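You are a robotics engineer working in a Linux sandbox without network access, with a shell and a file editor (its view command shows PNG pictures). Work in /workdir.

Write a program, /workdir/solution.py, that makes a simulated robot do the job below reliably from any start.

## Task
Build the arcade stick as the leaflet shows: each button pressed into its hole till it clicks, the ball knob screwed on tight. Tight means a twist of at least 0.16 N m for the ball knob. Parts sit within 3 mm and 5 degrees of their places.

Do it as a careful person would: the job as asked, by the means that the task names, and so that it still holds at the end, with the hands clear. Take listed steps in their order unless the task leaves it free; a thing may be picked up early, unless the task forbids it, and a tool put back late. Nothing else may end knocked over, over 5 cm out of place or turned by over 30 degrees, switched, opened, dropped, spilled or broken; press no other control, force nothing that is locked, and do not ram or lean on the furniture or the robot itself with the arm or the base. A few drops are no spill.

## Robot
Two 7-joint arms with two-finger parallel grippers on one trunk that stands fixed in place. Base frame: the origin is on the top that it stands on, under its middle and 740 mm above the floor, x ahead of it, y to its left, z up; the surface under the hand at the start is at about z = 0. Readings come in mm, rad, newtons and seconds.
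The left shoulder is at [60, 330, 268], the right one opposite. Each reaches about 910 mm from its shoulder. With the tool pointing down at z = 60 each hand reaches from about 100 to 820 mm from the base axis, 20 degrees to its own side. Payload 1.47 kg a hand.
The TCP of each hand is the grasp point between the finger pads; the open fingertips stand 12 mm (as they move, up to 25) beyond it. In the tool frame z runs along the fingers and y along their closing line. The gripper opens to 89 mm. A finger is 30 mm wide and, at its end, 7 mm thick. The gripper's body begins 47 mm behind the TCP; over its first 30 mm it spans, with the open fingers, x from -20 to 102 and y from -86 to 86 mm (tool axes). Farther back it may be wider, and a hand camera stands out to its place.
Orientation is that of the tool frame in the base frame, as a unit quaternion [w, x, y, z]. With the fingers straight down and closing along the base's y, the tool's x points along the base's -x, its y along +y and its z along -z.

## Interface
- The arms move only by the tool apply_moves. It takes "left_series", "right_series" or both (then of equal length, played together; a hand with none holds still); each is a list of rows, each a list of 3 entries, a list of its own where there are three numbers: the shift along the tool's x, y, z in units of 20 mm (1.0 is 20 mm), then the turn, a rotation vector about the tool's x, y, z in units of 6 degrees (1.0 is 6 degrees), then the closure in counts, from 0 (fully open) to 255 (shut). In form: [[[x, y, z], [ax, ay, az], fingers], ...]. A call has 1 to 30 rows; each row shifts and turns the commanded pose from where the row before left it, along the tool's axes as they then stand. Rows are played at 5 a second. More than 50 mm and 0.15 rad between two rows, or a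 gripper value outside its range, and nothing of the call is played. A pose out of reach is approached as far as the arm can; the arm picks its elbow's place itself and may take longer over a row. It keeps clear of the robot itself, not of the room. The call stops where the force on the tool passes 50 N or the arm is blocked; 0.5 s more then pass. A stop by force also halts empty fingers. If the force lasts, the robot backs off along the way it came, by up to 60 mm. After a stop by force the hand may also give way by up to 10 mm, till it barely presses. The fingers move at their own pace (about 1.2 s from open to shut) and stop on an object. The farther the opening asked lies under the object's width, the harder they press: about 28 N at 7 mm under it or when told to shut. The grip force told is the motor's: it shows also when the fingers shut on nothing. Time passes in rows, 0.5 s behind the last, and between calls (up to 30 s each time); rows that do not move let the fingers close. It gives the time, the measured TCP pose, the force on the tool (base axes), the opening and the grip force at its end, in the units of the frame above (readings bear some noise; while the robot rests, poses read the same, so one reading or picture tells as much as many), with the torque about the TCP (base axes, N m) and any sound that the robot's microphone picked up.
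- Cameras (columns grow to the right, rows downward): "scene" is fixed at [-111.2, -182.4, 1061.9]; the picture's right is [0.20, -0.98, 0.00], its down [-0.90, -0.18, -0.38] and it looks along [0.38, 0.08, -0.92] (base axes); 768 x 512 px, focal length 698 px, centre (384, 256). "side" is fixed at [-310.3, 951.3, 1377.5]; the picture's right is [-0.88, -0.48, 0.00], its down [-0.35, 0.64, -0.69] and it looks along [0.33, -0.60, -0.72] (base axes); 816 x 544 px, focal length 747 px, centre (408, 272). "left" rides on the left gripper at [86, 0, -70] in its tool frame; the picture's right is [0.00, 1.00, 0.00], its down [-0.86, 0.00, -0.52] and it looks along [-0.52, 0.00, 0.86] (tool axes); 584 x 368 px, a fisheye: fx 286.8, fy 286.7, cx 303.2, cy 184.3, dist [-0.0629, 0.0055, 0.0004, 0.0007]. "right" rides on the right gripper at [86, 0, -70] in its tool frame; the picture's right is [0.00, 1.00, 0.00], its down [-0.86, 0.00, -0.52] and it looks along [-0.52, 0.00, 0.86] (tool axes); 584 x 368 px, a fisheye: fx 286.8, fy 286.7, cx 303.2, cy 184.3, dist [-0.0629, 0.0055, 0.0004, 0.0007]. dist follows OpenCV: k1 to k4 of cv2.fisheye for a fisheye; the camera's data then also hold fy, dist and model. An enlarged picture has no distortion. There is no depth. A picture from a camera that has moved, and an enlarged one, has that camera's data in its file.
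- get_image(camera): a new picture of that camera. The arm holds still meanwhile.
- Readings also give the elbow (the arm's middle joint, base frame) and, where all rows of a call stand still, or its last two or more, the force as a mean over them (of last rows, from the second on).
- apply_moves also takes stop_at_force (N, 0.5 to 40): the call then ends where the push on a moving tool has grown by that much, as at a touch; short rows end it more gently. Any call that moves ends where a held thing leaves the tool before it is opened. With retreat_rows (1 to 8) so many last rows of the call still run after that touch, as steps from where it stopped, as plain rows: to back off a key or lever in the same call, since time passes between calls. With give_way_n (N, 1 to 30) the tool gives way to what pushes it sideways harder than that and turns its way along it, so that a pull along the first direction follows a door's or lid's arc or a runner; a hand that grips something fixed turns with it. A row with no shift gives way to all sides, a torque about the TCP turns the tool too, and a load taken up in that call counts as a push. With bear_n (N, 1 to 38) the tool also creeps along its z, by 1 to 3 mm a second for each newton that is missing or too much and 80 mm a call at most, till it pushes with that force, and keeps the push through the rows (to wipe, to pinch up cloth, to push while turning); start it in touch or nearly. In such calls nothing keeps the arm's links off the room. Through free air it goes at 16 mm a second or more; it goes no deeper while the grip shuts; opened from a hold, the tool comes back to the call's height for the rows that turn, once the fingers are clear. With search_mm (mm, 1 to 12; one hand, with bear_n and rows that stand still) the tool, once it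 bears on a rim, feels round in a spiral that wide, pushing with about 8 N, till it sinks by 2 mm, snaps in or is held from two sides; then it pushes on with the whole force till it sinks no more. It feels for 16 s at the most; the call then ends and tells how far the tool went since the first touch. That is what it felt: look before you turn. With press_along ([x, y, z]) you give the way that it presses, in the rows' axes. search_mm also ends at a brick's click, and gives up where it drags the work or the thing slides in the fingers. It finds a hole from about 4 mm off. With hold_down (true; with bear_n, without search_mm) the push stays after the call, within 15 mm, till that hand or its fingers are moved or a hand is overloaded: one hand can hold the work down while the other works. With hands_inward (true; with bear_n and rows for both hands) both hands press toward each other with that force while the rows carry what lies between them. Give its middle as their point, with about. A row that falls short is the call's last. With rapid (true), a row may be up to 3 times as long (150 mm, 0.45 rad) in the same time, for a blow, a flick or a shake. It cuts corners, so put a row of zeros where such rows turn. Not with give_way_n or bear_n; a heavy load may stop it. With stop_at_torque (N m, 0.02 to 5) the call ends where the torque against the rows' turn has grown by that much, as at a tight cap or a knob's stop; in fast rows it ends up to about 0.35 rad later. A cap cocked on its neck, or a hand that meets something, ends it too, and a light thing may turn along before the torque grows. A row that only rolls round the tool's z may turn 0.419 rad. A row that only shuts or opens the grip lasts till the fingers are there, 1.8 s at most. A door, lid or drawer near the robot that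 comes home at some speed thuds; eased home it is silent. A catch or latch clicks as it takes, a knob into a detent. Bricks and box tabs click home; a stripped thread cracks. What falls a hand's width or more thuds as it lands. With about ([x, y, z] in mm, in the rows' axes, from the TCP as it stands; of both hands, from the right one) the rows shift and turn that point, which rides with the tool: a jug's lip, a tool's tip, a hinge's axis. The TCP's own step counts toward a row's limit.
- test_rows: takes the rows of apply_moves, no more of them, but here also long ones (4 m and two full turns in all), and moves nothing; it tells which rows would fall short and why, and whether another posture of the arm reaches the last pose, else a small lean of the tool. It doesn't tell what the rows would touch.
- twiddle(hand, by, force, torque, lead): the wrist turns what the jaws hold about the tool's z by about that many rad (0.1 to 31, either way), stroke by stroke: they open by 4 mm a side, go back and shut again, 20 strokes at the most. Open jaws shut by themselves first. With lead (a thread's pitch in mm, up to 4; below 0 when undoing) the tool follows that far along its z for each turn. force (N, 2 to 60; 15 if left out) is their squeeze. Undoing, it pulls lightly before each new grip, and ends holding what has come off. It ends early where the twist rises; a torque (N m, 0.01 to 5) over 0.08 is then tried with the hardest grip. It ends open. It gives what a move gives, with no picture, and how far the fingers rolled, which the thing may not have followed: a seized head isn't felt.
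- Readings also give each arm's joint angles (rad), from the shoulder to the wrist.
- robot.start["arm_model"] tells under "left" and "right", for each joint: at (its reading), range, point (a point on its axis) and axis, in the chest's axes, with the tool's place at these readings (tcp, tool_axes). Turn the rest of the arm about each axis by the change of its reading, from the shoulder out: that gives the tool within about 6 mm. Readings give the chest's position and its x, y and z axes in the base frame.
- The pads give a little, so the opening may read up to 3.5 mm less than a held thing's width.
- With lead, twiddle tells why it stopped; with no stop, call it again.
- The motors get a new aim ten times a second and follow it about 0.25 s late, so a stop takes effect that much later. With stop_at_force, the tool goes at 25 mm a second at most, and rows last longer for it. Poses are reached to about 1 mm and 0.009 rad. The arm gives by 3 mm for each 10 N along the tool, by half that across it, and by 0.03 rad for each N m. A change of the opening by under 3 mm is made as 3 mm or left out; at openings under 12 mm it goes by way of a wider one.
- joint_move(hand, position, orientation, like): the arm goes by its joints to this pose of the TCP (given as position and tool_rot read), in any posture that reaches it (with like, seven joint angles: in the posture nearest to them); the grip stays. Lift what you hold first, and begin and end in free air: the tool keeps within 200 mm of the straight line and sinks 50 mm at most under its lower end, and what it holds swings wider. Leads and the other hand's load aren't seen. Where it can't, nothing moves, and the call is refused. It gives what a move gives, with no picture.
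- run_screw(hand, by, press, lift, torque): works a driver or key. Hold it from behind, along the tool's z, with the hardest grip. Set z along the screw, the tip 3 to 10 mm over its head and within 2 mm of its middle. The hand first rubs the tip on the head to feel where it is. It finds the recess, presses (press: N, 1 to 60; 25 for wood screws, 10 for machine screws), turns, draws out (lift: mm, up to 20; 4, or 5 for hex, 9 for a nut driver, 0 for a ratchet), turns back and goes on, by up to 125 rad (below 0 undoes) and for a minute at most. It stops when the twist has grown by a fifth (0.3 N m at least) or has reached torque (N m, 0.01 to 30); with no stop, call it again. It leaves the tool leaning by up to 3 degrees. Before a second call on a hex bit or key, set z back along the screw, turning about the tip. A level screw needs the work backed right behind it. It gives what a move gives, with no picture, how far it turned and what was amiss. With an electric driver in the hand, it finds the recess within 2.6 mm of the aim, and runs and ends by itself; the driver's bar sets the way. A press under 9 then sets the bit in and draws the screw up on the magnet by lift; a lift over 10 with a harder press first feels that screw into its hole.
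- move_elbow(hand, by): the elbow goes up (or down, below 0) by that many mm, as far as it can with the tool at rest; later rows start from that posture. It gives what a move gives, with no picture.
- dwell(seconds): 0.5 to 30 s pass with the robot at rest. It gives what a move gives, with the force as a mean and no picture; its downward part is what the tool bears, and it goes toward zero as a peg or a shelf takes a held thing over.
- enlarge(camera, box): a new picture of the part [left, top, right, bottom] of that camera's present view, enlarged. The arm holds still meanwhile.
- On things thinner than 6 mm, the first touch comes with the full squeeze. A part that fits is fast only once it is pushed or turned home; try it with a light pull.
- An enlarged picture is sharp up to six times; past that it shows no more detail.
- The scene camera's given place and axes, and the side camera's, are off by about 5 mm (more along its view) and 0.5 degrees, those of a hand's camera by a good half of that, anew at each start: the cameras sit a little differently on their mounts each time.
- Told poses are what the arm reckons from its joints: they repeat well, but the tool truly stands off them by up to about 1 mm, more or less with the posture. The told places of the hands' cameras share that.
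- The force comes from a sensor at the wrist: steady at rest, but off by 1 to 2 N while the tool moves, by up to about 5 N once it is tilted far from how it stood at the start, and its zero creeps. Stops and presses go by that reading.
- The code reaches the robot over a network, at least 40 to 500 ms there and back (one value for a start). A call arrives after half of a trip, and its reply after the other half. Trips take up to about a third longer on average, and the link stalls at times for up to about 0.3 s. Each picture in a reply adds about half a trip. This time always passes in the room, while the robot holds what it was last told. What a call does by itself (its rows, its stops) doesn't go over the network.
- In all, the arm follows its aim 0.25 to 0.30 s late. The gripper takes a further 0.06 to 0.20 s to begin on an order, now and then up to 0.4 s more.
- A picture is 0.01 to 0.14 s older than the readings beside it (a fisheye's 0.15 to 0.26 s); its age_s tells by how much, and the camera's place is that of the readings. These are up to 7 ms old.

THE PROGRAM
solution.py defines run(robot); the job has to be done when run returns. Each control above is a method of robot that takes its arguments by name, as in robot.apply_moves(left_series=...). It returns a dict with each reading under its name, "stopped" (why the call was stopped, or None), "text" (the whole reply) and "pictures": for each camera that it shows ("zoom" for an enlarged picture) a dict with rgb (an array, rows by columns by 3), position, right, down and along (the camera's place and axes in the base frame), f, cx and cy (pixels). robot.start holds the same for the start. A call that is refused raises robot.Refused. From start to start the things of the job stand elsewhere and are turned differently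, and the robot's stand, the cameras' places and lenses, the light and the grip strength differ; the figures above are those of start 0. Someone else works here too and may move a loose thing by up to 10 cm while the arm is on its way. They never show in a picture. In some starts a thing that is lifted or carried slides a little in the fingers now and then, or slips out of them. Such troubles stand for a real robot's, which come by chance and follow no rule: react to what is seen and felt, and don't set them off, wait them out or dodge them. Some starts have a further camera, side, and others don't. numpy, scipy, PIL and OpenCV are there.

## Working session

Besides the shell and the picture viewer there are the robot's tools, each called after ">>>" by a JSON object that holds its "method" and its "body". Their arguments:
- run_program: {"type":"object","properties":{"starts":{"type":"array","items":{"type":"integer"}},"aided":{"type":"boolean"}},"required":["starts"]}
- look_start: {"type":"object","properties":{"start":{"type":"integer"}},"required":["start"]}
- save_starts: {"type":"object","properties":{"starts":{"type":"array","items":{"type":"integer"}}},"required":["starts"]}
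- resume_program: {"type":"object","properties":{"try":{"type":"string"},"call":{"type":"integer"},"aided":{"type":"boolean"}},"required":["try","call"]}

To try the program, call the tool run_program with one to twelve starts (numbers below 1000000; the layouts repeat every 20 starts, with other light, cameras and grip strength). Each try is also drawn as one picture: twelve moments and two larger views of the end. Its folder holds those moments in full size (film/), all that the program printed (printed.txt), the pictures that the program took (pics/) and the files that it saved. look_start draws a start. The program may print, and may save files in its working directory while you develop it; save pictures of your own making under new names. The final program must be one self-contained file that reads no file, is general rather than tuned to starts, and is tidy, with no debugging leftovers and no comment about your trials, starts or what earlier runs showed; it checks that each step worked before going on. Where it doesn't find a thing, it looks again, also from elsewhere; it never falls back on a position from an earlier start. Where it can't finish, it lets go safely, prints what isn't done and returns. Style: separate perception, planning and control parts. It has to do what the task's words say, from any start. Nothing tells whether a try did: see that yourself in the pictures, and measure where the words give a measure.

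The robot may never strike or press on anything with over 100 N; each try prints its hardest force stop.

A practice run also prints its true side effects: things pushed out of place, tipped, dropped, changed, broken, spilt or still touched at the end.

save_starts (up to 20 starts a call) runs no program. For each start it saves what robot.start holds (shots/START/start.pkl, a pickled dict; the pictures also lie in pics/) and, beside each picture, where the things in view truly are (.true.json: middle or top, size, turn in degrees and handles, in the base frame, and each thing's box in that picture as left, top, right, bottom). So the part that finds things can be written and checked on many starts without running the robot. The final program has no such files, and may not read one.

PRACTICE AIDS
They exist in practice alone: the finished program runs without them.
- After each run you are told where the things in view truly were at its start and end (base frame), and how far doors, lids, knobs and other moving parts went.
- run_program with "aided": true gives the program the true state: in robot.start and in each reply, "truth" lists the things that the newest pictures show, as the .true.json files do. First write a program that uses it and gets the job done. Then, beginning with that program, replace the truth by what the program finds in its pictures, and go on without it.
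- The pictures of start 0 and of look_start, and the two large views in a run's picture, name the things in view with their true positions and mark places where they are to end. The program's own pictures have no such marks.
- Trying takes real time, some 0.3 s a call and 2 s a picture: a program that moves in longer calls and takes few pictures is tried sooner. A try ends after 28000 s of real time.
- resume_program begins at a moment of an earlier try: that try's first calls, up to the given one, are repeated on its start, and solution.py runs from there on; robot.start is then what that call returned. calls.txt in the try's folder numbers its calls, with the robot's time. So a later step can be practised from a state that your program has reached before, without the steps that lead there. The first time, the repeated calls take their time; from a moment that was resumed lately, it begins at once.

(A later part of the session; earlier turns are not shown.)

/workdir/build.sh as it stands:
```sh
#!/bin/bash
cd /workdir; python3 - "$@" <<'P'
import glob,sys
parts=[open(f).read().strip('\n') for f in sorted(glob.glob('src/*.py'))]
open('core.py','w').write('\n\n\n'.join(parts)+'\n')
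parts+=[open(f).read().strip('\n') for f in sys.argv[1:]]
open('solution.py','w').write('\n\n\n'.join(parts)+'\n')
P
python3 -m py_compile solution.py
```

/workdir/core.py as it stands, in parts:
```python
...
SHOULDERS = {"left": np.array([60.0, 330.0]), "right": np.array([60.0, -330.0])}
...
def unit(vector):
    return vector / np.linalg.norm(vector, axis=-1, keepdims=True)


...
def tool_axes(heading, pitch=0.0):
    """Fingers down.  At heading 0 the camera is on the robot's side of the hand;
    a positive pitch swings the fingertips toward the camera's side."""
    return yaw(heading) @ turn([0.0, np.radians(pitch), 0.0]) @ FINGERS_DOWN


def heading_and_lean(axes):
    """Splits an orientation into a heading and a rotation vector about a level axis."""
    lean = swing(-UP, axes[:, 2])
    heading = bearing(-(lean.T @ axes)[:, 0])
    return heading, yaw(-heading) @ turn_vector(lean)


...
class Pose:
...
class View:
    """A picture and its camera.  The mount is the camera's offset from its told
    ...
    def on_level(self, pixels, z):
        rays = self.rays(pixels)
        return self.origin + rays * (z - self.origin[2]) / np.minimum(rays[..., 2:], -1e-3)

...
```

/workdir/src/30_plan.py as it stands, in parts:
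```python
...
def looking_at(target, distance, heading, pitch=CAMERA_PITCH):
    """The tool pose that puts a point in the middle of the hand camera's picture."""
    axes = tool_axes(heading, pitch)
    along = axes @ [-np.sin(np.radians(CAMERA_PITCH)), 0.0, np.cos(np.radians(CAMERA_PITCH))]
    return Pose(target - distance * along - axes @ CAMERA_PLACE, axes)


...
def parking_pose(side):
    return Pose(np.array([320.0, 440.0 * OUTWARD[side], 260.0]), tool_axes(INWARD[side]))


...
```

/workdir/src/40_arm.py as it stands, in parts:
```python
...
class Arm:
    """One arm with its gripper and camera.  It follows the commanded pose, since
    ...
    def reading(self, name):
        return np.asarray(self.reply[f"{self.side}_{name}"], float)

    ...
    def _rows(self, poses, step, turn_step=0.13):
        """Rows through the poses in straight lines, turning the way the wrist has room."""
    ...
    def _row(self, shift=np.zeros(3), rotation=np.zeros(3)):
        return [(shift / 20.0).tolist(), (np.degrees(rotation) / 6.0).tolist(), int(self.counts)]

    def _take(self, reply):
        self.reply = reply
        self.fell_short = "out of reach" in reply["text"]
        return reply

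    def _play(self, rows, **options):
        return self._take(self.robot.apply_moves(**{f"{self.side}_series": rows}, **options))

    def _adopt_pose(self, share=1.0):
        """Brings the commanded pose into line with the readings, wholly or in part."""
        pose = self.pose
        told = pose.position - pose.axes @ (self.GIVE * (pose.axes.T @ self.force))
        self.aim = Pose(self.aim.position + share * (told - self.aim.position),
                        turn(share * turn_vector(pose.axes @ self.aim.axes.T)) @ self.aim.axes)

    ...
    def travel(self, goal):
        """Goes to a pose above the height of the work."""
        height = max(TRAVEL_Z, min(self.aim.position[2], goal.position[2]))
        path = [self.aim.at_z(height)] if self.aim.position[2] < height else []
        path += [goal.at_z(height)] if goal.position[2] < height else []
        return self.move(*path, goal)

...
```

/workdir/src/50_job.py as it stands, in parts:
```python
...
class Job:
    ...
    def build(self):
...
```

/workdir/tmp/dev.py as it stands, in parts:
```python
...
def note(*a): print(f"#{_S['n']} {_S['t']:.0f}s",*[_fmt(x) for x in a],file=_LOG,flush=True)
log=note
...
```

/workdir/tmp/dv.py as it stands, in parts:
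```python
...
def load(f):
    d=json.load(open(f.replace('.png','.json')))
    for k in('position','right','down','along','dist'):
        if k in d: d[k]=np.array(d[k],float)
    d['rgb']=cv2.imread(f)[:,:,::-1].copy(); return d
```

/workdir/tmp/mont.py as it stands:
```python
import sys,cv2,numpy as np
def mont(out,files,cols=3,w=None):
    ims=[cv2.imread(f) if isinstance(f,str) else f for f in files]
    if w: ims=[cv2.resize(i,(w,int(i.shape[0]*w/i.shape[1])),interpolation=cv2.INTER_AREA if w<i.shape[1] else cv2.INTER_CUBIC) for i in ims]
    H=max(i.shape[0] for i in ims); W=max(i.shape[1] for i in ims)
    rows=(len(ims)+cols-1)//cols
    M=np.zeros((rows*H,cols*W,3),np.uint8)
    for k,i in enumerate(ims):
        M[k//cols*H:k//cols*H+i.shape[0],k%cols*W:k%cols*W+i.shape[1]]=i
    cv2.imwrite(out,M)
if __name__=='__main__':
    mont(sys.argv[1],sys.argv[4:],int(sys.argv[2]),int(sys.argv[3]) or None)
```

```bash
cd /workdir
cut -c1-220 runs/010_start0/log.txt; echo; cut -c1-200 runs/010_start3/log.txt | grep -v -e refined -e carried -e grasp; tail -5 runs/010_start1/log.txt; tail -3 runs/010_start2/log.txt
```

```text
#16 33s calib right (-1.93,-1.98,-1.15,-0.0,-0.0,-0.01) (1.04,1.0,0.86) Case([282.47,-90.03],-0.04) 0.05
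#29 59s calib left (3.37,3.87,2.97,0.0,0.0,0.0) (1.04,1.0,0.86) Case([281.8,-90.18],-0.07) 0.08
#36 70s located red button [214.8,127.82,26.0] [215.37,128.91,4.0]
#37 70s grasp [215.37,128.91,45.67] (90.0,[0.0,0.0,0.0])
#44 82s gripped 33.1 [-0.57,-0.61,-0.27]
#45 82s held [-0.5,-0.33,41.4] [0.24,-0.99,41.4] 0.72
#47 88s carried 33.1 None
#48 88s inhand [-0.5,0.09,41.4] [0.21,-0.53,42.6] 3.17 0.15
#49 88s refined [0.24,0.09,0.0]
#55 98s lowered True [-0.24,0.16,-0.27] [0.03,0.04,-0.12] None
#60 105s   STOP apply_moves stopped in row 5 (left hand): the force on the tool changed by as much as was asked; the commanded pose now lies on the row's line, as far along as the tool got
#62 109s pressed 2.12 (None,snap) [-2.03,9.08,23.47] 0.72
#71 124s located red button [274.05,-309.08,26.0] [273.43,-309.31,4.0]
#72 124s grasp [273.43,-309.31,45.67] (-90.0,[0.0,0.0,0.0])
#79 136s gripped 33.1 [-0.03,0.21,-0.17]
#80 136s held [-0.21,0.03,41.5] [1.12,0.53,41.5] 0.46
#82 141s carried 33.1 None
#83 141s inhand [-0.21,0.0,41.5] [3.03,0.51,41.33] 3.45 0.22
#84 141s refined [0.26,0.32,0.0]
#90 152s   STOP apply_moves stopped in row 6 (right hand): the force on the tool changed by as much as was asked; the commanded pose now lies on the row's line, as far along as the tool got
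#90 152s lowered False [0.19,0.05,2.79] [0.2,-0.1,0.4] stopped in row 6 (right hand): the force on the tool changed by as much as was asked; the commanded pose now lies on the row's line, as far along as the tool got

#16 32s calib right (-1.9,-1.26,2.48,-0.0,-0.0,0.0) (1.05,1.0,0.89) Case([281.99,60.16],0.06) 0.05
#29 56s calib left (-0.08,1.92,-7.32,0.0,-0.0,0.01) (1.02,1.0,0.92) Case([282.34,60.09],0.14) 0.05
#36 66s located red button [220.34,264.09,26.0] [221.34,265.32,4.0]
#40 73s gripped 33.2 [-0.44,-0.52,0.23]
#41 73s held [-0.64,-0.44,41.9] [-0.06,0.01,41.9] 0.56
#44 78s inhand [-0.64,0.0,41.9] [-0.96,0.04,43.24] 3.5 0.17
#51 87s lowered True [0.21,0.08,0.89] [0.53,-1.7,0.57] None
#56 95s   STOP apply_moves stopped in row 6 (left hand): the force on the tool changed by as much as was asked; the commanded pose now lies on the row's line, as far along as the tool got
#57 97s pressed 1.62 (snap) [-2.31,7.36,18.62] 0.52
#66 111s located red button [280.49,-152.71,26.0] [279.76,-152.79,4.0]
#74 122s gripped 33.2 [0.84,-0.31,0.23]
#75 122s held [0.31,-0.84,41.9] [1.14,-0.05,41.9] 0.42
#78 127s inhand [0.31,0.0,41.9] [-0.98,0.29,44.43] 2.31 0.22
#81 132s lowered True [0.08,-0.44,0.34] [0.03,0.11,0.15] None
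#86 139s   STOP apply_moves stopped in row 5 (right hand): the force on the tool changed by as much as was asked; the commanded pose now lies on the row's line, as far along as the tool got
#88 143s pressed 2.02 (None,snap) [-4.88,-8.34,21.85] 1.02
#96 156s located yellow button [224.02,-157.96,26.0] [221.53,-155.57,4.0]
#104 168s gripped 33.2 [-0.13,0.77,0.33]
#105 168s held [-0.94,0.19,42.0] [0.45,-0.12,42.0] 0.42
#108 173s inhand [-0.94,0.02,42.0] [0.61,0.02,43.62] 5.53 0.16
#115 183s lowered True [-0.06,-0.44,-0.56] [-0.05,-0.76,0.29] None
#120 190s   STOP apply_moves stopped in row 5 (right hand): the force on the tool changed by as much as was asked; the commanded pose now lies on the row's line, as far along as the tool got
#121 192s pressed 2.02 (snap) [-5.78,-7.87,22.18] 0.82
#130 207s located yellow button [274.98,331.29,26.0] [273.34,332.32,4.0]
#137 218s gripped 33.2 [-0.14,0.18,-0.67]
#138 218s held [0.06,-0.14,41.0] [0.74,-0.17,41.0] 0.62
#141 223s inhand [0.06,-0.0,41.0] [2.9,0.53,41.07] 6.43 0.26
#148 232s lowered True [-0.24,-0.59,0.44] [0.11,-0.07,-0.11] None
#153 240s   STOP apply_moves stopped in row 6 (left hand): the force on the tool changed by as much as was asked; the commanded pose now lies on the row's line, as far along as the tool got
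#154 242s pressed 1.82 (snap) [-6.47,12.0,26.68] 0.52
#162 255s located green button [215.13,326.04,26.0] [215.33,327.14,4.0]
#180 265s gripped 32.8 [0.32,0.22,0.7]
#181 265s held [2.91,0.59,43.73] [3.74,0.94,43.73] 0.58
#184 270s inhand [2.91,0.07,43.73] [1.12,-0.2,47.59] 6.16 0.23
#191 280s lowered True [0.1,-0.49,-0.07] [0.22,0.47,0.04] None
#196 287s   STOP apply_moves stopped in row 5 (left hand): the force on the tool changed by as much as was asked; the commanded pose now lies on the row's line, as far along as the tool got
#198 291s pressed 1.72 (None,snap) [-0.95,9.76,24.24] 0.22
#207 306s located green button [282.27,-214.86,26.0] [282.16,-214.93,4.0]
#214 316s gripped 33.2 [-0.06,-0.07,0.23]
#215 316s held [0.07,-0.06,41.9] [1.54,0.95,41.9] 0.33
#218 321s inhand [0.07,-0.05,41.9] [0.53,0.25,43.64] 5.37 0.18
#225 331s lowered True [0.34,-0.26,-0.16] [-0.32,0.3,0.38] None
#230 338s   STOP apply_moves stopped in row 5 (right hand): the force on the tool changed by as much as was asked; the commanded pose now lies on the row's line, as far along as the tool got
#231 340s pressed 2.12 (snap) [-6.09,-6.49,19.62] 0.72
#239 352s located blue button [296.12,-323.85,26.0] [297.14,-324.78,0.0]
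#244 360s gripped 32.8 [-0.64,-0.52,0.73]
#245 360s held [0.58,0.7,42.4] [1.42,0.38,42.4] 0.26
#248 365s inhand [0.58,0.02,42.4] [-0.32,0.54,44.25] 1.33 0.23
#251 370s lowered True [0.36,0.11,0.45] [-0.1,0.26,0.23] None
#256 377s   STOP apply_moves stopped in row 5 (right hand): the force on the tool changed by as much as was asked; the commanded pose now lies on the row's line, as far along as the tool got
#257 379s pressed 2.22 (snap) [-5.4,-5.1,18.6] 0.62
#266 394s located blue button [262.93,402.08,26.0] [258.86,402.86,0.0]
#274 406s gripped 33.2 [-0.36,-0.06,0.33]
#275 406s held [-0.06,-0.36,42.0] [-0.2,-0.56,42.0] 0.6
#278 412s inhand [-0.06,0.0,42.0] [-1.33,-0.16,45.43] 5.78 0.38
#285 422s   STOP apply_moves stopped in row 6 (left hand): the force on the tool changed by as much as was asked; the commanded pose now lies on the row's line, as far along as the tool got
#285 422s lowered False [0.46,-0.01,3.07] [-0.4,-0.6,0.0] stopped in row 6 (left hand): the force on the tool changed by as much as was asked; the commanded pose now lies on the row's line, as far alo
#205 269s   STOP apply_moves stopped in row 5 (left hand): the force on the tool changed by as much as was asked; the commanded pose now lies on the row's line, as far along as the tool got
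#206 271s pressed 1.82 (snap) [-1.84,8.39,17.94] 0.62
#215 286s located green button [237.52,-301.88,26.0] [237.45,-302.06,0.0]
#216 286s grasp [237.45,-302.06,41.67] (-90.0,[0.0,0.0,0.0])
#222 295s   STOP apply_moves stopped in row 1 (right hand): the arm was blocked (forearm on something outside); the commanded pose is now the measured one
#84 143s refined [-1.66,-0.7,0.0]
#90 153s   STOP apply_moves stopped in row 6 (right hand): the force on the tool changed by as much as was asked; the commanded pose now lies on the row's line, as far along as the tool got
#90 153s lowered False [0.33,-0.03,2.79] [0.5,-0.1,-0.3] stopped in row 6 (right hand): the force on the tool changed by as much as was asked; the commanded pose now lies on the row's line, as far along as the tool got
```

View /workdir/runs/010_start1/film.png

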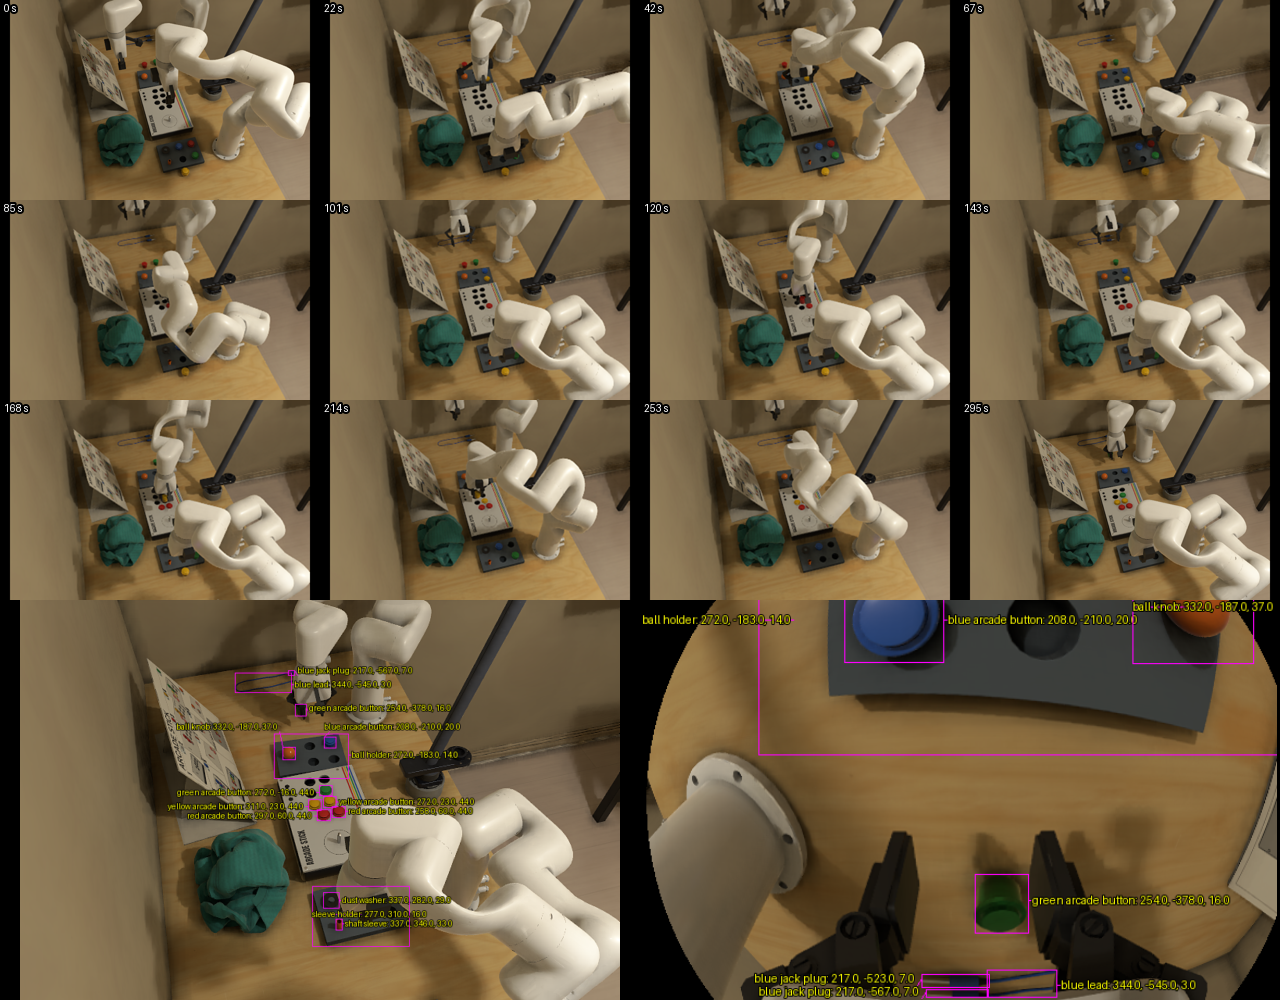

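```bash
cd /workdir && ls runs/010_start0/pics | tr '\n' ' ' | sed 's/[0-9]*_[a-z]*.json//g'; sed -n '207,223p' runs/010_start1/calls.txt; ls runs/010_start1/film
```

```text
 000_left.png  000_right.png  000_scene.png  000_side.png  004_left.png  008_zoom.png  010_zoom.png  013_zoom.png  015_zoom.png  018_zoom.png  020_zoom.png  024_zoom.png  027_zoom.png  029_zoom.png  032_zoom.png  034_zoom.png  037_zoom.png  040_left.png  043_zoom.png  046_zoom.png  057_zoom.png  061_zoom.png  062_zoom.png  084_right.png  086_zoom.png  089_zoom.png  100_zoom.png  103_zoom.png  104_zoom.png 207 272.8 s apply_moves
208 276.8 s apply_moves
209 278.8 s apply_moves
210 281.1 s apply_moves
211 281.2 s get_image
212 283.6 s apply_moves
213 283.7 s enlarge
214 286.0 s apply_moves
215 286.1 s enlarge
216 286.7 s test_rows
217 289.0 s apply_moves
218 290.2 s apply_moves
219 291.4 s apply_moves
220 292.7 s apply_moves
221 293.9 s apply_moves
222 295.4 s apply_moves
00_0s.png
01_22s.png
02_42s.png
03_67s.png
04_85s.png
05_101s.png
06_120s.png
07_143s.png
08_168s.png
09_214s.png
10_253s.png
11_295s.png
```

```bash
cd /workdir && cat > solution.py <<'P'
def run(robot):
    s=robot.start
    print({k:v for k,v in s.items() if k.startswith('right_')}, s['left_elbow'], list(s['pictures']))
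    robot.get_image(camera='scene')
    try: robot.get_image(camera='side')
    except Exception as e: print(e)
    for by in (50,50,100):
        r=robot.move_elbow(hand='right',by=by); print(r['right_elbow'],r['right_joint angles'],r['stopped'],[l for l in r['text'].split('\n') if not l.startswith(('left','right_','chest','truth'))][:3])
    robot.get_image(camera='scene')
P
```

```text
(no output)
```

>>> {"method": "resume_program", "body": {"try": "010_start1", "call": 222, "aided": true}}

```text
start 1: the program ran to its end; ended at 299 s after 6 calls; force stops 0; side effects: none; picture: runs/011_start1/film.png
truly, at the start (base frame, mm): shaft sleeve middle [337.0, 346.0, 33.0], turned -90.0 degrees; dust washer middle [337.0, 282.0, 29.0], turned -90.0 degrees; green arcade button middle [215.0, 341.0, 20.0], turned -90.0 degrees; red arcade button middle [215.0, 279.0, 20.0], turned -90.0 degrees; yellow arcade button middle [281.0, 401.0, 16.0], turned 130.0 degrees; blue arcade button middle [273.0, 279.0, 20.0], turned -90.0 degrees; yellow arcade button middle [213.0, -147.0, 20.0], turned -94.0 degrees; blue arcade button middle [208.0, -209.0, 20.0], turned -94.0 degrees; red arcade button middle [309.0, -296.0, 16.0], turned -23.0 degrees; green arcade button middle [238.0, -302.0, 16.0], turned 27.0 degrees; ball knob middle [332.0, -187.0, 37.0], turned -94.0 degrees; arcade stick leaflet middle [577.0, -193.0, 133.0], turned -84.0 degrees; ball holder middle [272.0, -183.0, 14.0], turned -94.0 degrees; arcade stick case middle [282.0, 60.0, 45.0], turned -90.0 degrees; teal t-shirt middle [530.0, 184.0, 46.0], its own corners (two of the hem, then the upper outer ends) [[629.0, 141.0, 2.0], [597.0, 160.0, 2.0], [627.0, 223.0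, 31.0], [626.0, 210.0, 4.0]], the middle of its top edge [472.0, 205.0, 79.0], 13% lying open; sleeve holder middle [277.0, 310.0, 16.0], turned -90.0 degrees
truly, at the end (base frame, mm): shaft sleeve middle [337.0, 346.0, 33.0], turned -90.0 degrees; dust washer middle [337.0, 282.0, 29.0], turned -90.0 degrees; green arcade button middle [272.0, -16.0, 44.0], turned -118.0 degrees; red arcade button middle [258.0, 60.0, 44.0], turned -91.0 degrees; yellow arcade button middle [311.0, 23.0, 44.0], turned 129.0 degrees; blue arcade button middle [273.0, 279.0, 20.0], turned -90.0 degrees; yellow arcade button middle [272.0, 23.0, 44.0], turned -96.0 degrees; blue arcade button middle [208.0, -210.0, 20.0], turned -94.0 degrees; red arcade button middle [297.0, 60.0, 44.0], turned -26.0 degrees; green arcade button middle [254.0, -378.0, 16.0], turned 27.0 degrees; ball knob middle [332.0, -187.0, 37.0], turned -94.0 degrees; ball holder middle [272.0, -183.0, 14.0], turned -94.0 degrees; blue jack plug middle [217.0, -523.0, 7.0], turned 94.0 degrees; blue jack plug middle [217.0, -567.0, 7.0], turned -94.0 degrees; blue lead middle [344.0, -545.0, 3.0]; sleeve holder middle [277.0, 310.0, 16.0], turned -90.0 degrees
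{'right_position': [235.9, -303.7, 75.8], 'right_tool_rot': [-0.001, 0.708, 0.706, -0.002], 'right_force': [0.0, 0.1, -0.6], 'right_torque': [0.0, 0.03, 0.02], 'right_finger_gap': 46.7, 'right_finger_force': 0.1, 'right_joint angles': [0.82, -1.333, -1.018, 3.142, -1.018, 1.337, -0.749], 'right_elbow': [-97.0, -564.0, 363.8]} [6.9, 620.8, 301.1] []
[-109.8, -536.1, 399.1] [0.726, -1.22, -0.904, 3.157, -0.909, 1.215, -0.831] None ['time: 296.7', 'the right forearm leant on something, up to 4 N', 'hardest press of base, trunk or arm so far: 121 N']
[-109.8, -536.1, 399.1] [0.726, -1.22, -0.906, 3.157, -0.909, 1.215, -0.831] None ['time: 297.7', 'right hand out of reach, approached as far as the arm can: row 1', 'hardest press of base, trunk or arm so far: 121 N']
[-109.8, -536.1, 399.1] [0.726, -1.22, -0.906, 3.157, -0.909, 1.215, -0.831] None ['time: 298.6', 'right hand out of reach, approached as far as the arm can: row 1', 'hardest press of base, trunk or arm so far: 121 N']
```

```bash
cd /workdir && ls runs/011_start1/pics; python3 tmp/mont.py tmp/m1.png 2 780 runs/011_start1/pics/*.png runs/011_start1/film/00*.png shots/1/pics/000_scene.png; for i in $(seq 0 19); do python3 - <<P
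import pickle
d=pickle.load(open('shots/$i/start.pkl','rb'))
print($i,d['left_elbow'],d['right_elbow'],d['chest position'],[(k,[round(x) for x in p['position']]) for k,p in d['pictures'].items() if k in('scene','side')])
P
done
```

```text
258_scene.json
258_scene.png
259_side.json
259_side.png
263_scene.json
263_scene.png
0 [49.0, 345.0, 565.1] [28.7, -528.2, 487.9] [0.0, 0.1, 268.1] [('scene', [-111, -182, 1062]), ('side', [-310, 951, 1378])]
1 [5.0, 486.8, 515.1] [93.0, -307.8, 562.9] [0.0, -0.1, 267.9] [('scene', [508, 871, 1144]), ('side', [-43, 221, 1080])]
2 [17.1, 462.1, 531.0] [79.0, -324.9, 565.1] [0.2, 0.1, 268.1] [('scene', [583, 516, 845]), ('side', [-92, 441, 936])]
3 [2.0, 510.9, 496.9] [124.9, -286.9, 555.0] [-0.0, 0.0, 268.0] [('scene', [589, 592, 757]), ('side', [33, 39, 1049])]
4 [7.0, 193.1, 527.2] [70.0, -317.9, 565.0] [-0.1, -0.1, 267.9] [('scene', [-96, 2, 784]), ('side', [288, 1128, 835])]
5 [23.9, 443.9, 541.2] [49.1, -399.1, 556.9] [-0.1, -0.1, 267.9] [('scene', [-371, 1089, 1251]), ('side', [-17, -79, 1050])]
6 [40.0, 407.9, 554.8] [84.9, -436.0, 545.0] [-0.0, 0.0, 267.9] [('scene', [-165, 364, 904]), ('side', [583, 318, 929])]
7 [50.0, 340.0, 565.0] [36.0, -534.0, 484.1] [-0.0, 0.1, 268.2] [('scene', [214, 610, 694]), ('side', [-163, -249, 1359])]
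8 [81.2, 485.9, 521.0] [42.9, -363.0, 562.8] [0.1, -0.1, 268.1] [('scene', [-423, 846, 845]), ('side', [322, 753, 663])]
9 [41.9, 368.9, 563.0] [60.0, -483.9, 522.9] [0.2, -0.1, 268.0] [('scene', [284, 717, 671]), ('side', [48, 93, 1081])]
10 [25.0, 495.0, 513.2] [128.8, -301.0, 556.0] [-0.1, 0.2, 267.9] [('scene', [-610, 1094, 1065]), ('side', [329, 764, 627])]
11 [14.1, 493.1, 512.2] [69.9, -309.0, 565.2] [-0.2, -0.2, 268.1] [('scene', [-882, 918, 1087]), ('side', [128, 878, 1147])]
12 [63.0, 473.9, 529.1] [35.9, -407.0, 555.0] [-0.0, 0.1, 267.9] [('scene', [-96, -2, 784]), ('side', [114, 1167, 1323])]
13 [74.9, 391.1, 558.9] [45.9, -369.9, 563.0] [0.1, 0.1, 267.8] [('scene', [-248, 991, 1373]), ('side', [-78, -102, 1019])]
14 [74.9, 510.0, 503.9] [46.1, -354.0, 563.9] [0.0, -0.1, 267.6] [('scene', [46, 506, 884]), ('side', [309, 1006, 1462])]
15 [-9.9, 274.2, 552.0] [108.9, -276.0, 557.2] [-0.0, -0.0, 268.1] [('scene', [78, 1067, 912]), ('side', [30, 139, 1066])]
16 [38.0, 410.0, 554.1] [86.9, -432.1, 546.1] [0.1, -0.1, 268.0] [('scene', [505, 639, 785]), ('side', [-158, 378, 946])]
17 [57.8, 252.0, 554.9] [72.8, -315.7, 565.1] [-0.0, -0.1, 267.9] [('scene', [478, 1031, 837]), ('side', [-916, 993, 838])]
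18 [54.0, 501.0, 511.0] [96.9, -305.9, 562.2] [0.1, -0.0, 268.0] [('scene', [251, 580, 842]), ('side', [-337, 567, 1140])]
19 [71.1, 529.0, 488.9] [41.0, -362.1, 563.0] [-0.2, -0.1, 267.9] [('scene', [-83, 459, 912]), ('side', [537, 433, 912])]
```

View /workdir/tmp/m1.png

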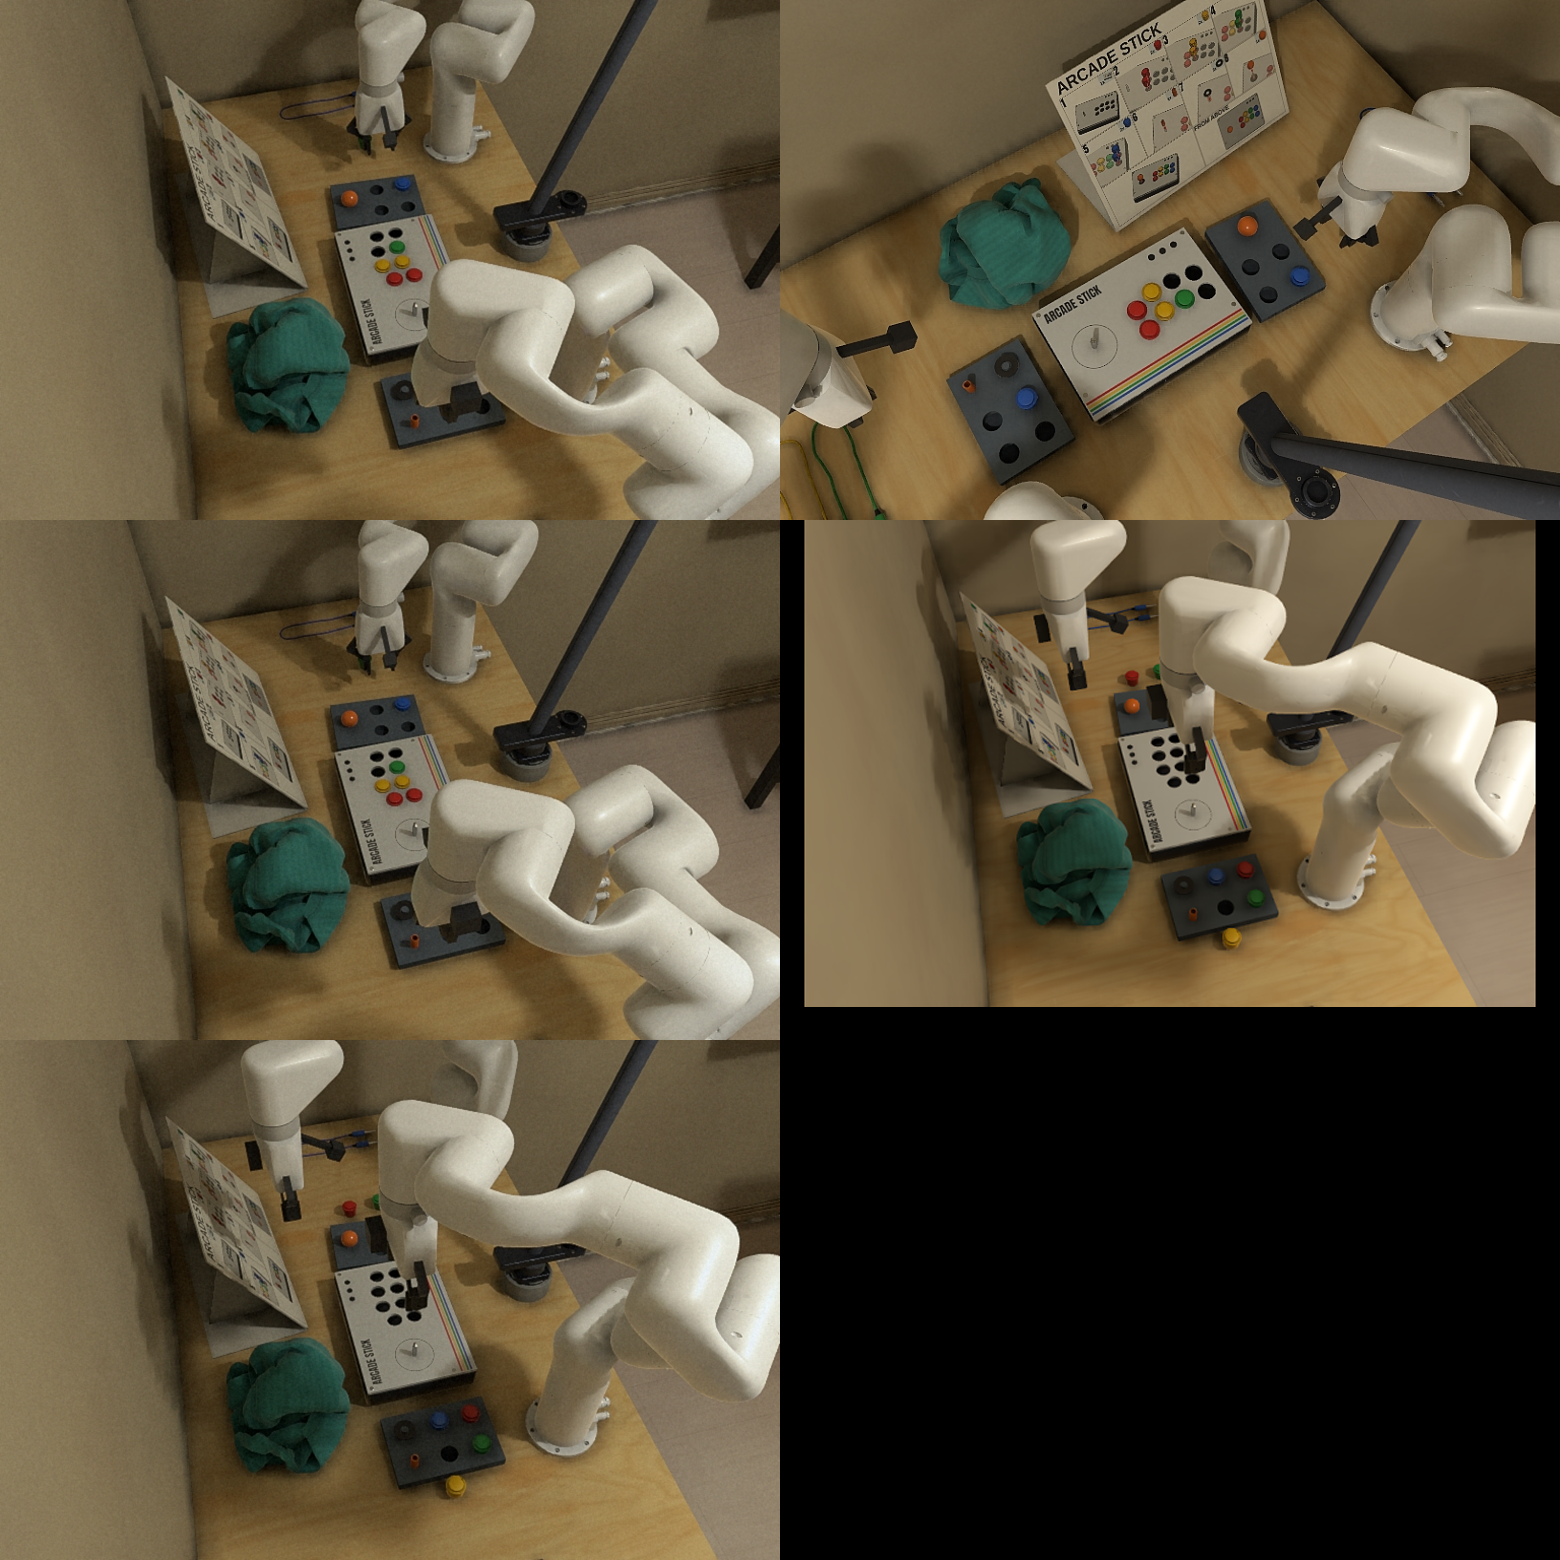

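```bash
cd /workdir
python3 - <<'P'
import sys,json,pickle; sys.path.insert(0,'/workdir')
from core import *
V=View(json.load(open('runs/011_start1/pics/259_side.json')))
for p in ((1320,1),(1440,112),(1553,224),(1000,160),(790,262),(1550,352),(1400,437)):
    print(p,V.on_level(np.array([p[0]-780,p[1]])*816/780,0).round())
d=pickle.load(open('shots/1/start.pkl','rb'))
print(json.dumps(d['arm_model']['right']))
print(d['right_joint angles'],d['right_position'],d['right_elbow'])
print([ (j['at'],j['range']) for j in d['arm_model']['left']['joints']])
P
```

```text
(1320, 1) [ 704. -644.    0.]
(1440, 112) [ 348. -662.    0.]
(1553, 224) [  52. -665.    0.]
(1000, 160) [716. 112.   0.]
(790, 262) [728. 519.   0.]
(1550, 352) [-116. -484.    0.]
(1400, 437) [ -86. -183.    0.]
{"at": [0.4592, -0.04346, 0.09407, 1.94168, 0.00454, 1.2432, -2.5892], "range": [[-3.05433, 3.05433], [-2.02458, 2.05949], [-3.05433, 3.05433], [-0.05236, 3.15905], [-3.05433, 3.05433], [-1.65806, 3.10669], [-3.05433, 3.05433]], "point": [[60.0, -330.0, 0.0], [60.0, -330.0, 0.0], [48.6, -335.6, 292.8], [93.2, -308.1, 295.0], [390.4, -124.7, 258.1], [390.4, -124.7, 258.1], [455.2, -84.9, 161.1]], "axis": [[0.0, 0.0, 1.0], [-0.4433, 0.8964, 0.0], [-0.0389, -0.0192, 0.9991], [-0.5254, 0.8509, -0.0041], [0.8063, 0.4963, -0.3219], [-0.5241, 0.8516, 0.0002], [-0.0002, 0.0001, -1.0]], "slides": [false, false, false, false, false, false, false], "tcp": [455.1, -84.9, 11.3], "tool_axes": [[-1.0, 0.0007, 0.0002], [0.0007, 1.0, 0.0001], [-0.0002, 0.0001, -1.0]]}
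[0.459, -0.044, 0.094, 1.943, 0.005, 1.243, -2.588] [455.1, -84.9, 279.3] [93.0, -307.8, 562.9]Traceback (most recent call last):
  File "<stdin>", line 9, in <module>
KeyError: 'joints'
```

```bash
cd /workdir && cat > tmp/e7.py <<'P'
def experiment(robot):
    a=Arm(robot,'right'); b=Arm(robot,'left')
    def show(tag):
        e=a.reading('elbow'); p=a.pose; d=unit(p.position[:2]-SHOULDERS[a.side]); off=np.cross(d,e[:2]-SHOULDERS[a.side])
        note(tag,p.position.round(),round(heading_and_lean(p.axes)[0]),'elbow',e.round(),'off',round(off),a.reading('joint angles'),'short' if a.fell_short else '')
    def go(tag,p,n=3):
        rows=a._rows([p],35.0); k=max(1,int(np.ceil(len(rows)/n)))
        for i in range(0,len(rows),k): a._play(rows[i:i+k]); show(tag)
        a.aim=p
        if a.fell_short: a._adopt_pose()
    def up(by=200):
        a._take(robot.move_elbow(hand=a.side,by=by)); show('UP')
    a.fell_short=False
    b.travel(parking_pose('left'))
    show('start'); up()
    a._play([a._row()]*10); show('rest')
    go('park',parking_pose('right')); up()
    go('hover',Pose(np.array([273,-309,130.]),tool_axes(-90))); up()
    go('down',Pose(np.array([273,-309,70.]),tool_axes(-90)),2); up()
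    go('up',Pose(np.array([273,-309,145.]),tool_axes(-90)),1)
    go('case',Pose(np.array([273,0,145.]),tool_axes(-90))); up()
    go('roll0',Pose(np.array([273,0,145.]),tool_axes(0))); 
    go('roll180',Pose(np.array([273,0,145.]),tool_axes(-180))); up()
    go('near14',Pose(np.array([215,-309,145.]),tool_axes(-180,-14))); up()
    go('down14',Pose(np.array([215,-309,70.]),tool_axes(-180,-14)),2); up()
    go('up14',Pose(np.array([215,-309,145.]),tool_axes(-180,-14)),1)
    go('look',looking_at(np.array([215,-309,26.]),230,-90)); up()
    go('hover',Pose(np.array([215,-309,130.]),tool_axes(-90))); up()
    go('park',parking_pose('right')); up()
    go('out',looking_at(np.array([282,-560,0.]),340,-90)); up()
_run=experiment
P
./build.sh tmp/dev.py tmp/e7.py
```

```text
(no output)
```

>>> {"method": "run_program", "body": {"starts": [0], "aided": true}}

```text
start 0: the program ran to its end; ended at 4 s after 1 calls; force stops 0; side effects: none; picture: runs/012_start0/film.png
truly, at the start (base frame, mm): shaft sleeve middle [337.0, 196.0, 33.0], turned -90.0 degrees; dust washer middle [337.0, 132.0, 29.0], turned -90.0 degrees; green arcade button middle [215.0, 191.0, 20.0], turned -90.0 degrees; red arcade button middle [215.0, 129.0, 20.0], turned -90.0 degrees; yellow arcade button middle [238.0, 247.0, 16.0], turned -34.0 degrees; blue arcade button middle [273.0, 129.0, 20.0], turned -90.0 degrees; yellow arcade button middle [215.0, -309.0, 20.0], turned -90.0 degrees; blue arcade button middle [284.0, -464.0, 16.0], turned 23.0 degrees; red arcade button middle [273.0, -309.0, 20.0], turned -90.0 degrees; green arcade button middle [226.0, -421.0, 16.0], turned 84.0 degrees; ball knob middle [337.0, -340.0, 37.0], turned -90.0 degrees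; arcade stick leaflet middle [517.0, -357.0, 133.0], turned -91.0 degrees; teal t-shirt middle [530.0, 34.0, 46.0], its own corners (two of the hem, then the upper outer ends) [[629.0, -9.0, 2.0], [597.0, 10.0, 2.0], [627.0, 73.0, 31.0], [626.0, 60.0, 4.0]], the middle of its top edge [472.0, 55.0, 79.0], 13% lying open; sleeve holder middle [277.0, 160.0, 16.0], turned -90.0 degrees; ball holder middle [277.0, -340.0, 14.0], turned -90.0 degrees; arcade stick case middle [282.0, -90.0, 45.0], turned -90.0 degrees
truly, at the end (base frame, mm): shaft sleeve middle [337.0, 196.0, 33.0], turned -90.0 degrees; dust washer middle [337.0, 132.0, 29.0], turned -90.0 degrees; green arcade button middle [215.0, 191.0, 20.0], turned -90.0 degrees; red arcade button middle [215.0, 129.0, 20.0], turned -90.0 degrees; yellow arcade button middle [238.0, 247.0, 16.0], turned -34.0 degrees; blue arcade button middle [273.0, 129.0, 20.0], turned -90.0 degrees; yellow arcade button middle [215.0, -309.0, 20.0], turned -90.0 degrees; blue arcade button middle [284.0, -464.0, 16.0], turned 23.0 degrees; red arcade button middle [273.0, -309.0, 20.0], turned -90.0 degrees; green arcade button middle [226.0, -421.0, 16.0], turned 84.0 degrees; ball knob middle [337.0, -340.0, 37.0], turned -90.0 degrees; green lead middle [344.0, 420.0, 3.0]; yellow lead middle [344.0, 490.0, 3.0]; green jack plug middle [217.0, 442.0, 7.0], turned -111.0 degrees; yellow jack plug middle [217.0, 468.0, 7.0], turned -114.0 degrees; green jack plug middle [217.0, 398.0, 7.0], turned -101.0 degrees
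CRASH
```

```bash
cd /workdir && grep -v SHORT runs/012_start0/log.txt | sed 's/\.0,/,/g;s/\.0\]/]/g' | cut -d' ' -f3-
```

```text
Traceback (most recent call last):
File "solution.py", line 1232, in run
  try: _run(_Spy(robot))
       ~~~~^^^^^^^^^^^^^
File "solution.py", line 1252, in experiment
  show('start'); up()
  ~~~~^^^^^^^^^
File "solution.py", line 1242, in show
  note(tag,p.position.round(),round(heading_and_lean(p.axes)[0]),'elbow',e.round(),'off',round(off),a.reading('joint angles'),'short' if a.fell_short else '')
                                                                                         ~~~~~^^^^^
numpy.ndarray doesn't define __round__ method
```

```bash
cd /workdir && sed -i 's/off=np.cross(d,e\[:2\]-SHOULDERS\[a.side\])/q=e[:2]-SHOULDERS[a.side]; off=float(d[0]*q[1]-d[1]*q[0])/' tmp/e7.py && ./build.sh tmp/dev.py tmp/e7.py
```

```text
(no output)
```

>>> {"method": "run_program", "body": {"starts": [0], "aided": true}}

```text
start 0: the program ran to its end; ended at 75 s after 50 calls; force stops 0; side effects: none; picture: runs/013_start0/film.png
truly, at the start (base frame, mm): shaft sleeve middle [337.0, 196.0, 33.0], turned -90.0 degrees; dust washer middle [337.0, 132.0, 29.0], turned -90.0 degrees; green arcade button middle [215.0, 191.0, 20.0], turned -90.0 degrees; red arcade button middle [215.0, 129.0, 20.0], turned -90.0 degrees; yellow arcade button middle [238.0, 247.0, 16.0], turned -34.0 degrees; blue arcade button middle [273.0, 129.0, 20.0], turned -90.0 degrees; yellow arcade button middle [215.0, -309.0, 20.0], turned -90.0 degrees; blue arcade button middle [284.0, -464.0, 16.0], turned 23.0 degrees; red arcade button middle [273.0, -309.0, 20.0], turned -90.0 degrees; green arcade button middle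 [226.0, -421.0, 16.0], turned 84.0 degrees; ball knob middle [337.0, -340.0, 37.0], turned -90.0 degrees; arcade stick leaflet middle [517.0, -357.0, 133.0], turned -91.0 degrees; teal t-shirt middle [530.0, 34.0, 46.0], its own corners (two of the hem, then the upper outer ends) [[629.0, -9.0, 2.0], [597.0, 10.0, 2.0], [627.0, 73.0, 31.0], [626.0, 60.0, 4.0]], the middle of its top edge [472.0, 55.0, 79.0], 13% lying open; sleeve holder middle [277.0, 160.0, 16.0], turned -90.0 degrees; ball holder middle [277.0, -340.0, 14.0], turned -90.0 degrees; arcade stick case middle [282.0, -90.0, 45.0], turned -90.0 degrees
truly, at the end (base frame, mm): shaft sleeve middle [337.0, 196.0, 33.0], turned -90.0 degrees; dust washer middle [337.0, 132.0, 29.0], turned -90.0 degrees; green arcade button middle [215.0, 191.0, 20.0], turned -90.0 degrees; red arcade button middle [215.0, 129.0, 20.0], turned -90.0 degrees; yellow arcade button middle [238.0, 247.0, 16.0], turned -34.0 degrees; blue arcade button middle [273.0, 129.0, 20.0], turned -90.0 degrees; yellow arcade button middle [215.0, -309.0, 20.0], turned -90.0 degrees; blue arcade button middle [284.0, -464.0, 16.0], turned 23.0 degrees; red arcade button middle [273.0, -309.0, 20.0], turned -90.0 degrees; green arcade button middle [226.0, -421.0, 16.0], turned 84.0 degrees; ball knob middle [337.0, -340.0, 37.0], turned -90.0 degrees; blue jack plug middle [217.0, -673.0, 7.0], turned 94.0 degrees; green lead middle [344.0, 420.0, 3.0]; blue lead middle [344.0, -695.0, 3.0]; yellow lead middle [344.0, 490.0, 3.0]; blue jack plug middle [217.0, -717.0, 7.0], turned -94.0 degrees
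```

```bash
cd /workdir && grep -v SHORT runs/013_start0/log.txt | sed 's/\.0,/,/g;s/\.0\]/]/g' | cut -d' ' -f3-
```

```text
start [368,-280,310] 0 elbow [29,-528,488] off -191 [1.24,-0.86,-0.72,2.29,-0.53,1.57,-2.42] 
UP [368,-280,309] 0 elbow [-32,-425,534] off -79 [0.66,-0.62,-0.37,2.32,-0.22,1.41,-2.75] short
rest [368,-280,309] 0 elbow [-32,-426,534] off -80 [0.66,-0.62,-0.37,2.32,-0.22,1.41,-2.75] 
park [350,-341,290] -35 elbow [-72,-412,522] off -87 [0.44,-0.71,-0.35,2.43,-0.23,1.39,-2.33] 
park [331,-403,271] -69 elbow [-96,-379,517] off -88 [0.19,-0.74,-0.35,2.5,-0.23,1.35,-1.96] 
park [320,-440,260] -90 elbow [-98,-358,519] off -88 [0.06,-0.73,-0.36,2.53,-0.24,1.32,-1.73] 
UP [320,-440,260] -90 elbow [-90,-324,525] off -53 [-0.12,-0.7,-0.22,2.53,-0.14,1.3,-1.83] short
hover [305,-397,217] -90 elbow [-113,-323,511] off -39 [-0.09,-0.79,-0.15,2.71,-0.11,1.22,-1.73] 
hover [288,-353,174] -90 elbow [-129,-328,498] off -17 [-0.03,-0.87,-0.07,2.88,-0.06,1.13,-1.62] 
hover [273,-310,130] -90 elbow [-132,-342,495] off 6 [0.07,-0.88,0.03,3.02,0.03,1,-1.5] 
UP [273,-310,130] -90 elbow [-132,-342,495] off 6 [0.07,-0.88,0.02,3.02,0.03,1,-1.51] short
down [273,-309,100] -90 elbow [-111,-341,512] off 5 [0.08,-0.79,0.03,3.07,0.03,0.87,-1.5] 
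down [273,-310,70] -90 elbow [-79,-340,531] off 3 [0.08,-0.66,0.02,3.11,0.03,0.7,-1.5] 
UP [273,-310,70] -90 elbow [-80,-340,530] off 3 [0.08,-0.67,0.02,3.12,0.03,0.7,-1.5] short
up [273,-309,146] -90 elbow [-140,-340,488] off 10 [0.06,-0.92,0.04,2.99,0.04,1.07,-1.51] 
case [272,-206,145] -90 elbow [-101,-361,517] off 54 [0.27,-0.75,0.27,2.9,0.22,0.99,-1.23] 
case [273,-104,145] -90 elbow [-39,-338,548] off 66 [0.33,-0.49,0.49,2.71,0.29,0.89,-1] 
case [273,-1,145] -90 elbow [38,-302,564] off 34 [0.3,-0.18,0.69,2.45,0.16,0.84,-0.7] 
UP [273,-1,145] -90 elbow [37,-303,563] off 34 [0.3,-0.19,0.68,2.45,0.16,0.84,-0.71] short
roll0 [273,-1,146] -56 elbow [41,-305,564] off 29 [0.37,-0.18,0.61,2.45,0.14,0.84,-1.29] 
roll0 [273,-1,146] -21 elbow [44,-307,564] off 26 [0.44,-0.17,0.55,2.45,0.12,0.84,-1.88] 
roll0 [272,-1,145] 0 elbow [46,-308,565] off 24 [0.48,-0.16,0.51,2.45,0.11,0.84,-2.23] 
roll180 [273,-1,145] -65 elbow [42,-305,564] off 29 [0.38,-0.17,0.6,2.45,0.14,0.84,-1.12] 
roll180 [273,-1,145] -130 elbow [31,-298,563] off 42 [0.21,-0.2,0.78,2.45,0.19,0.84,-0.03] 
roll180 [273,-1,145] 180 elbow [22,-293,561] off 52 [0.1,-0.23,0.88,2.45,0.24,0.85,0.82] 
UP [273,-1,145] 180 elbow [22,-293,561] off 52 [0.1,-0.23,0.88,2.45,0.24,0.85,0.81] short
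near14 [253,-104,146] -180 elbow [-58,-321,541] off 96 [0.19,-0.54,0.63,2.69,0.44,1.01,0.48] 
near14 [234,-207,145] -180 elbow [-113,-338,510] off 93 [0.16,-0.78,0.37,2.87,0.35,1.2,0.25] 
near14 [215,-309,145] -180 elbow [-140,-319,488] off 38 [-0.02,-0.92,0.12,2.95,0.11,1.35,0] 
UP [215,-309,145] -180 elbow [-140,-319,489] off 38 [-0.02,-0.91,0.13,2.95,0.11,1.35,0] short
down14 [215,-310,95] -180 elbow [-111,-320,511] off 32 [-0.02,-0.79,0.14,3.05,0.13,1.13,0] 
down14 [215,-310,70] 180 elbow [-89,-320,525] off 29 [-0.01,-0.7,0.15,3.09,0.14,1,0] 
UP [214,-310,70] -180 elbow [-90,-320,525] off 29 [-0.01,-0.7,0.15,3.09,0.14,1,0] short
up14 [214,-310,145] -180 elbow [-141,-315,487] off 41 [-0.04,-0.92,0.14,2.95,0.12,1.35,-0.01] 
look [215,-322,148] -148 elbow [-219,-353,370] off -9 [0.07,-1.4,-0.05,3.13,-0.04,1.38,-0.5] 
look [215,-336,150] -115 elbow [-177,-176,363] off 144 [-0.57,-1.42,0.03,3.14,0.35,1.47,-1.74] 
look [216,-347,152] -90 elbow [-87,-206,495] off 107 [-0.71,-0.88,-0.03,2.97,0.38,1.44,-2.42] 
UP [216,-347,152] -90 elbow [-88,-205,495] off 108 [-0.71,-0.88,-0.02,2.97,0.38,1.44,-2.41] short
hover [215,-332,143] -90 elbow [-137,-175,429] off 153 [-0.63,-1.18,0.18,3.07,0.44,1.44,-2.24] 
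hover [215,-317,134] -90 elbow [-184,-190,365] off 160 [-0.45,-1.4,0.41,3.12,0.51,1.46,-2.02] 
hover [215,-310,130] -90 elbow [-204,-230,363] off 134 [-0.28,-1.4,0.48,3.13,0.48,1.41,-1.84] 
UP [215,-309,130] -90 elbow [-212,-308,387] off 58 [-0.04,-1.33,0.2,3.15,0.21,1.32,-1.61] short
park [260,-366,186] -90 elbow [-156,-278,466] off 13 [-0.23,-1.02,0.04,2.91,0.04,1.25,-1.79] 
park [306,-422,242] -90 elbow [-98,-288,517] off -16 [-0.28,-0.76,-0.06,2.63,-0.04,1.27,-1.89] 
park [320,-441,261] -90 elbow [-80,-294,528] off -22 [-0.29,-0.68,-0.09,2.53,-0.06,1.29,-1.92] 
UP [320,-441,260] -90 elbow [-80,-294,528] off -22 [-0.29,-0.68,-0.09,2.53,-0.06,1.29,-1.91] short
out [305,-504,250] -90 elbow [-43,-317,547] off -49 [-0.3,-0.52,-0.36,2.42,-0,1.34,-2.19] 
out [290,-567,241] -90 elbow [24,-351,563] off -40 [-0.3,-0.24,-0.62,2.2,0.13,1.48,-2.49] 
out [282,-598,236] -90 elbow [76,-372,562] off -15 [-0.32,-0.04,-0.73,2.05,0.24,1.6,-2.67] 
UP [283,-598,236] -90 elbow [76,-372,562] off -15 [-0.32,-0.04,-0.73,2.05,0.24,1.6,-2.67] short
```

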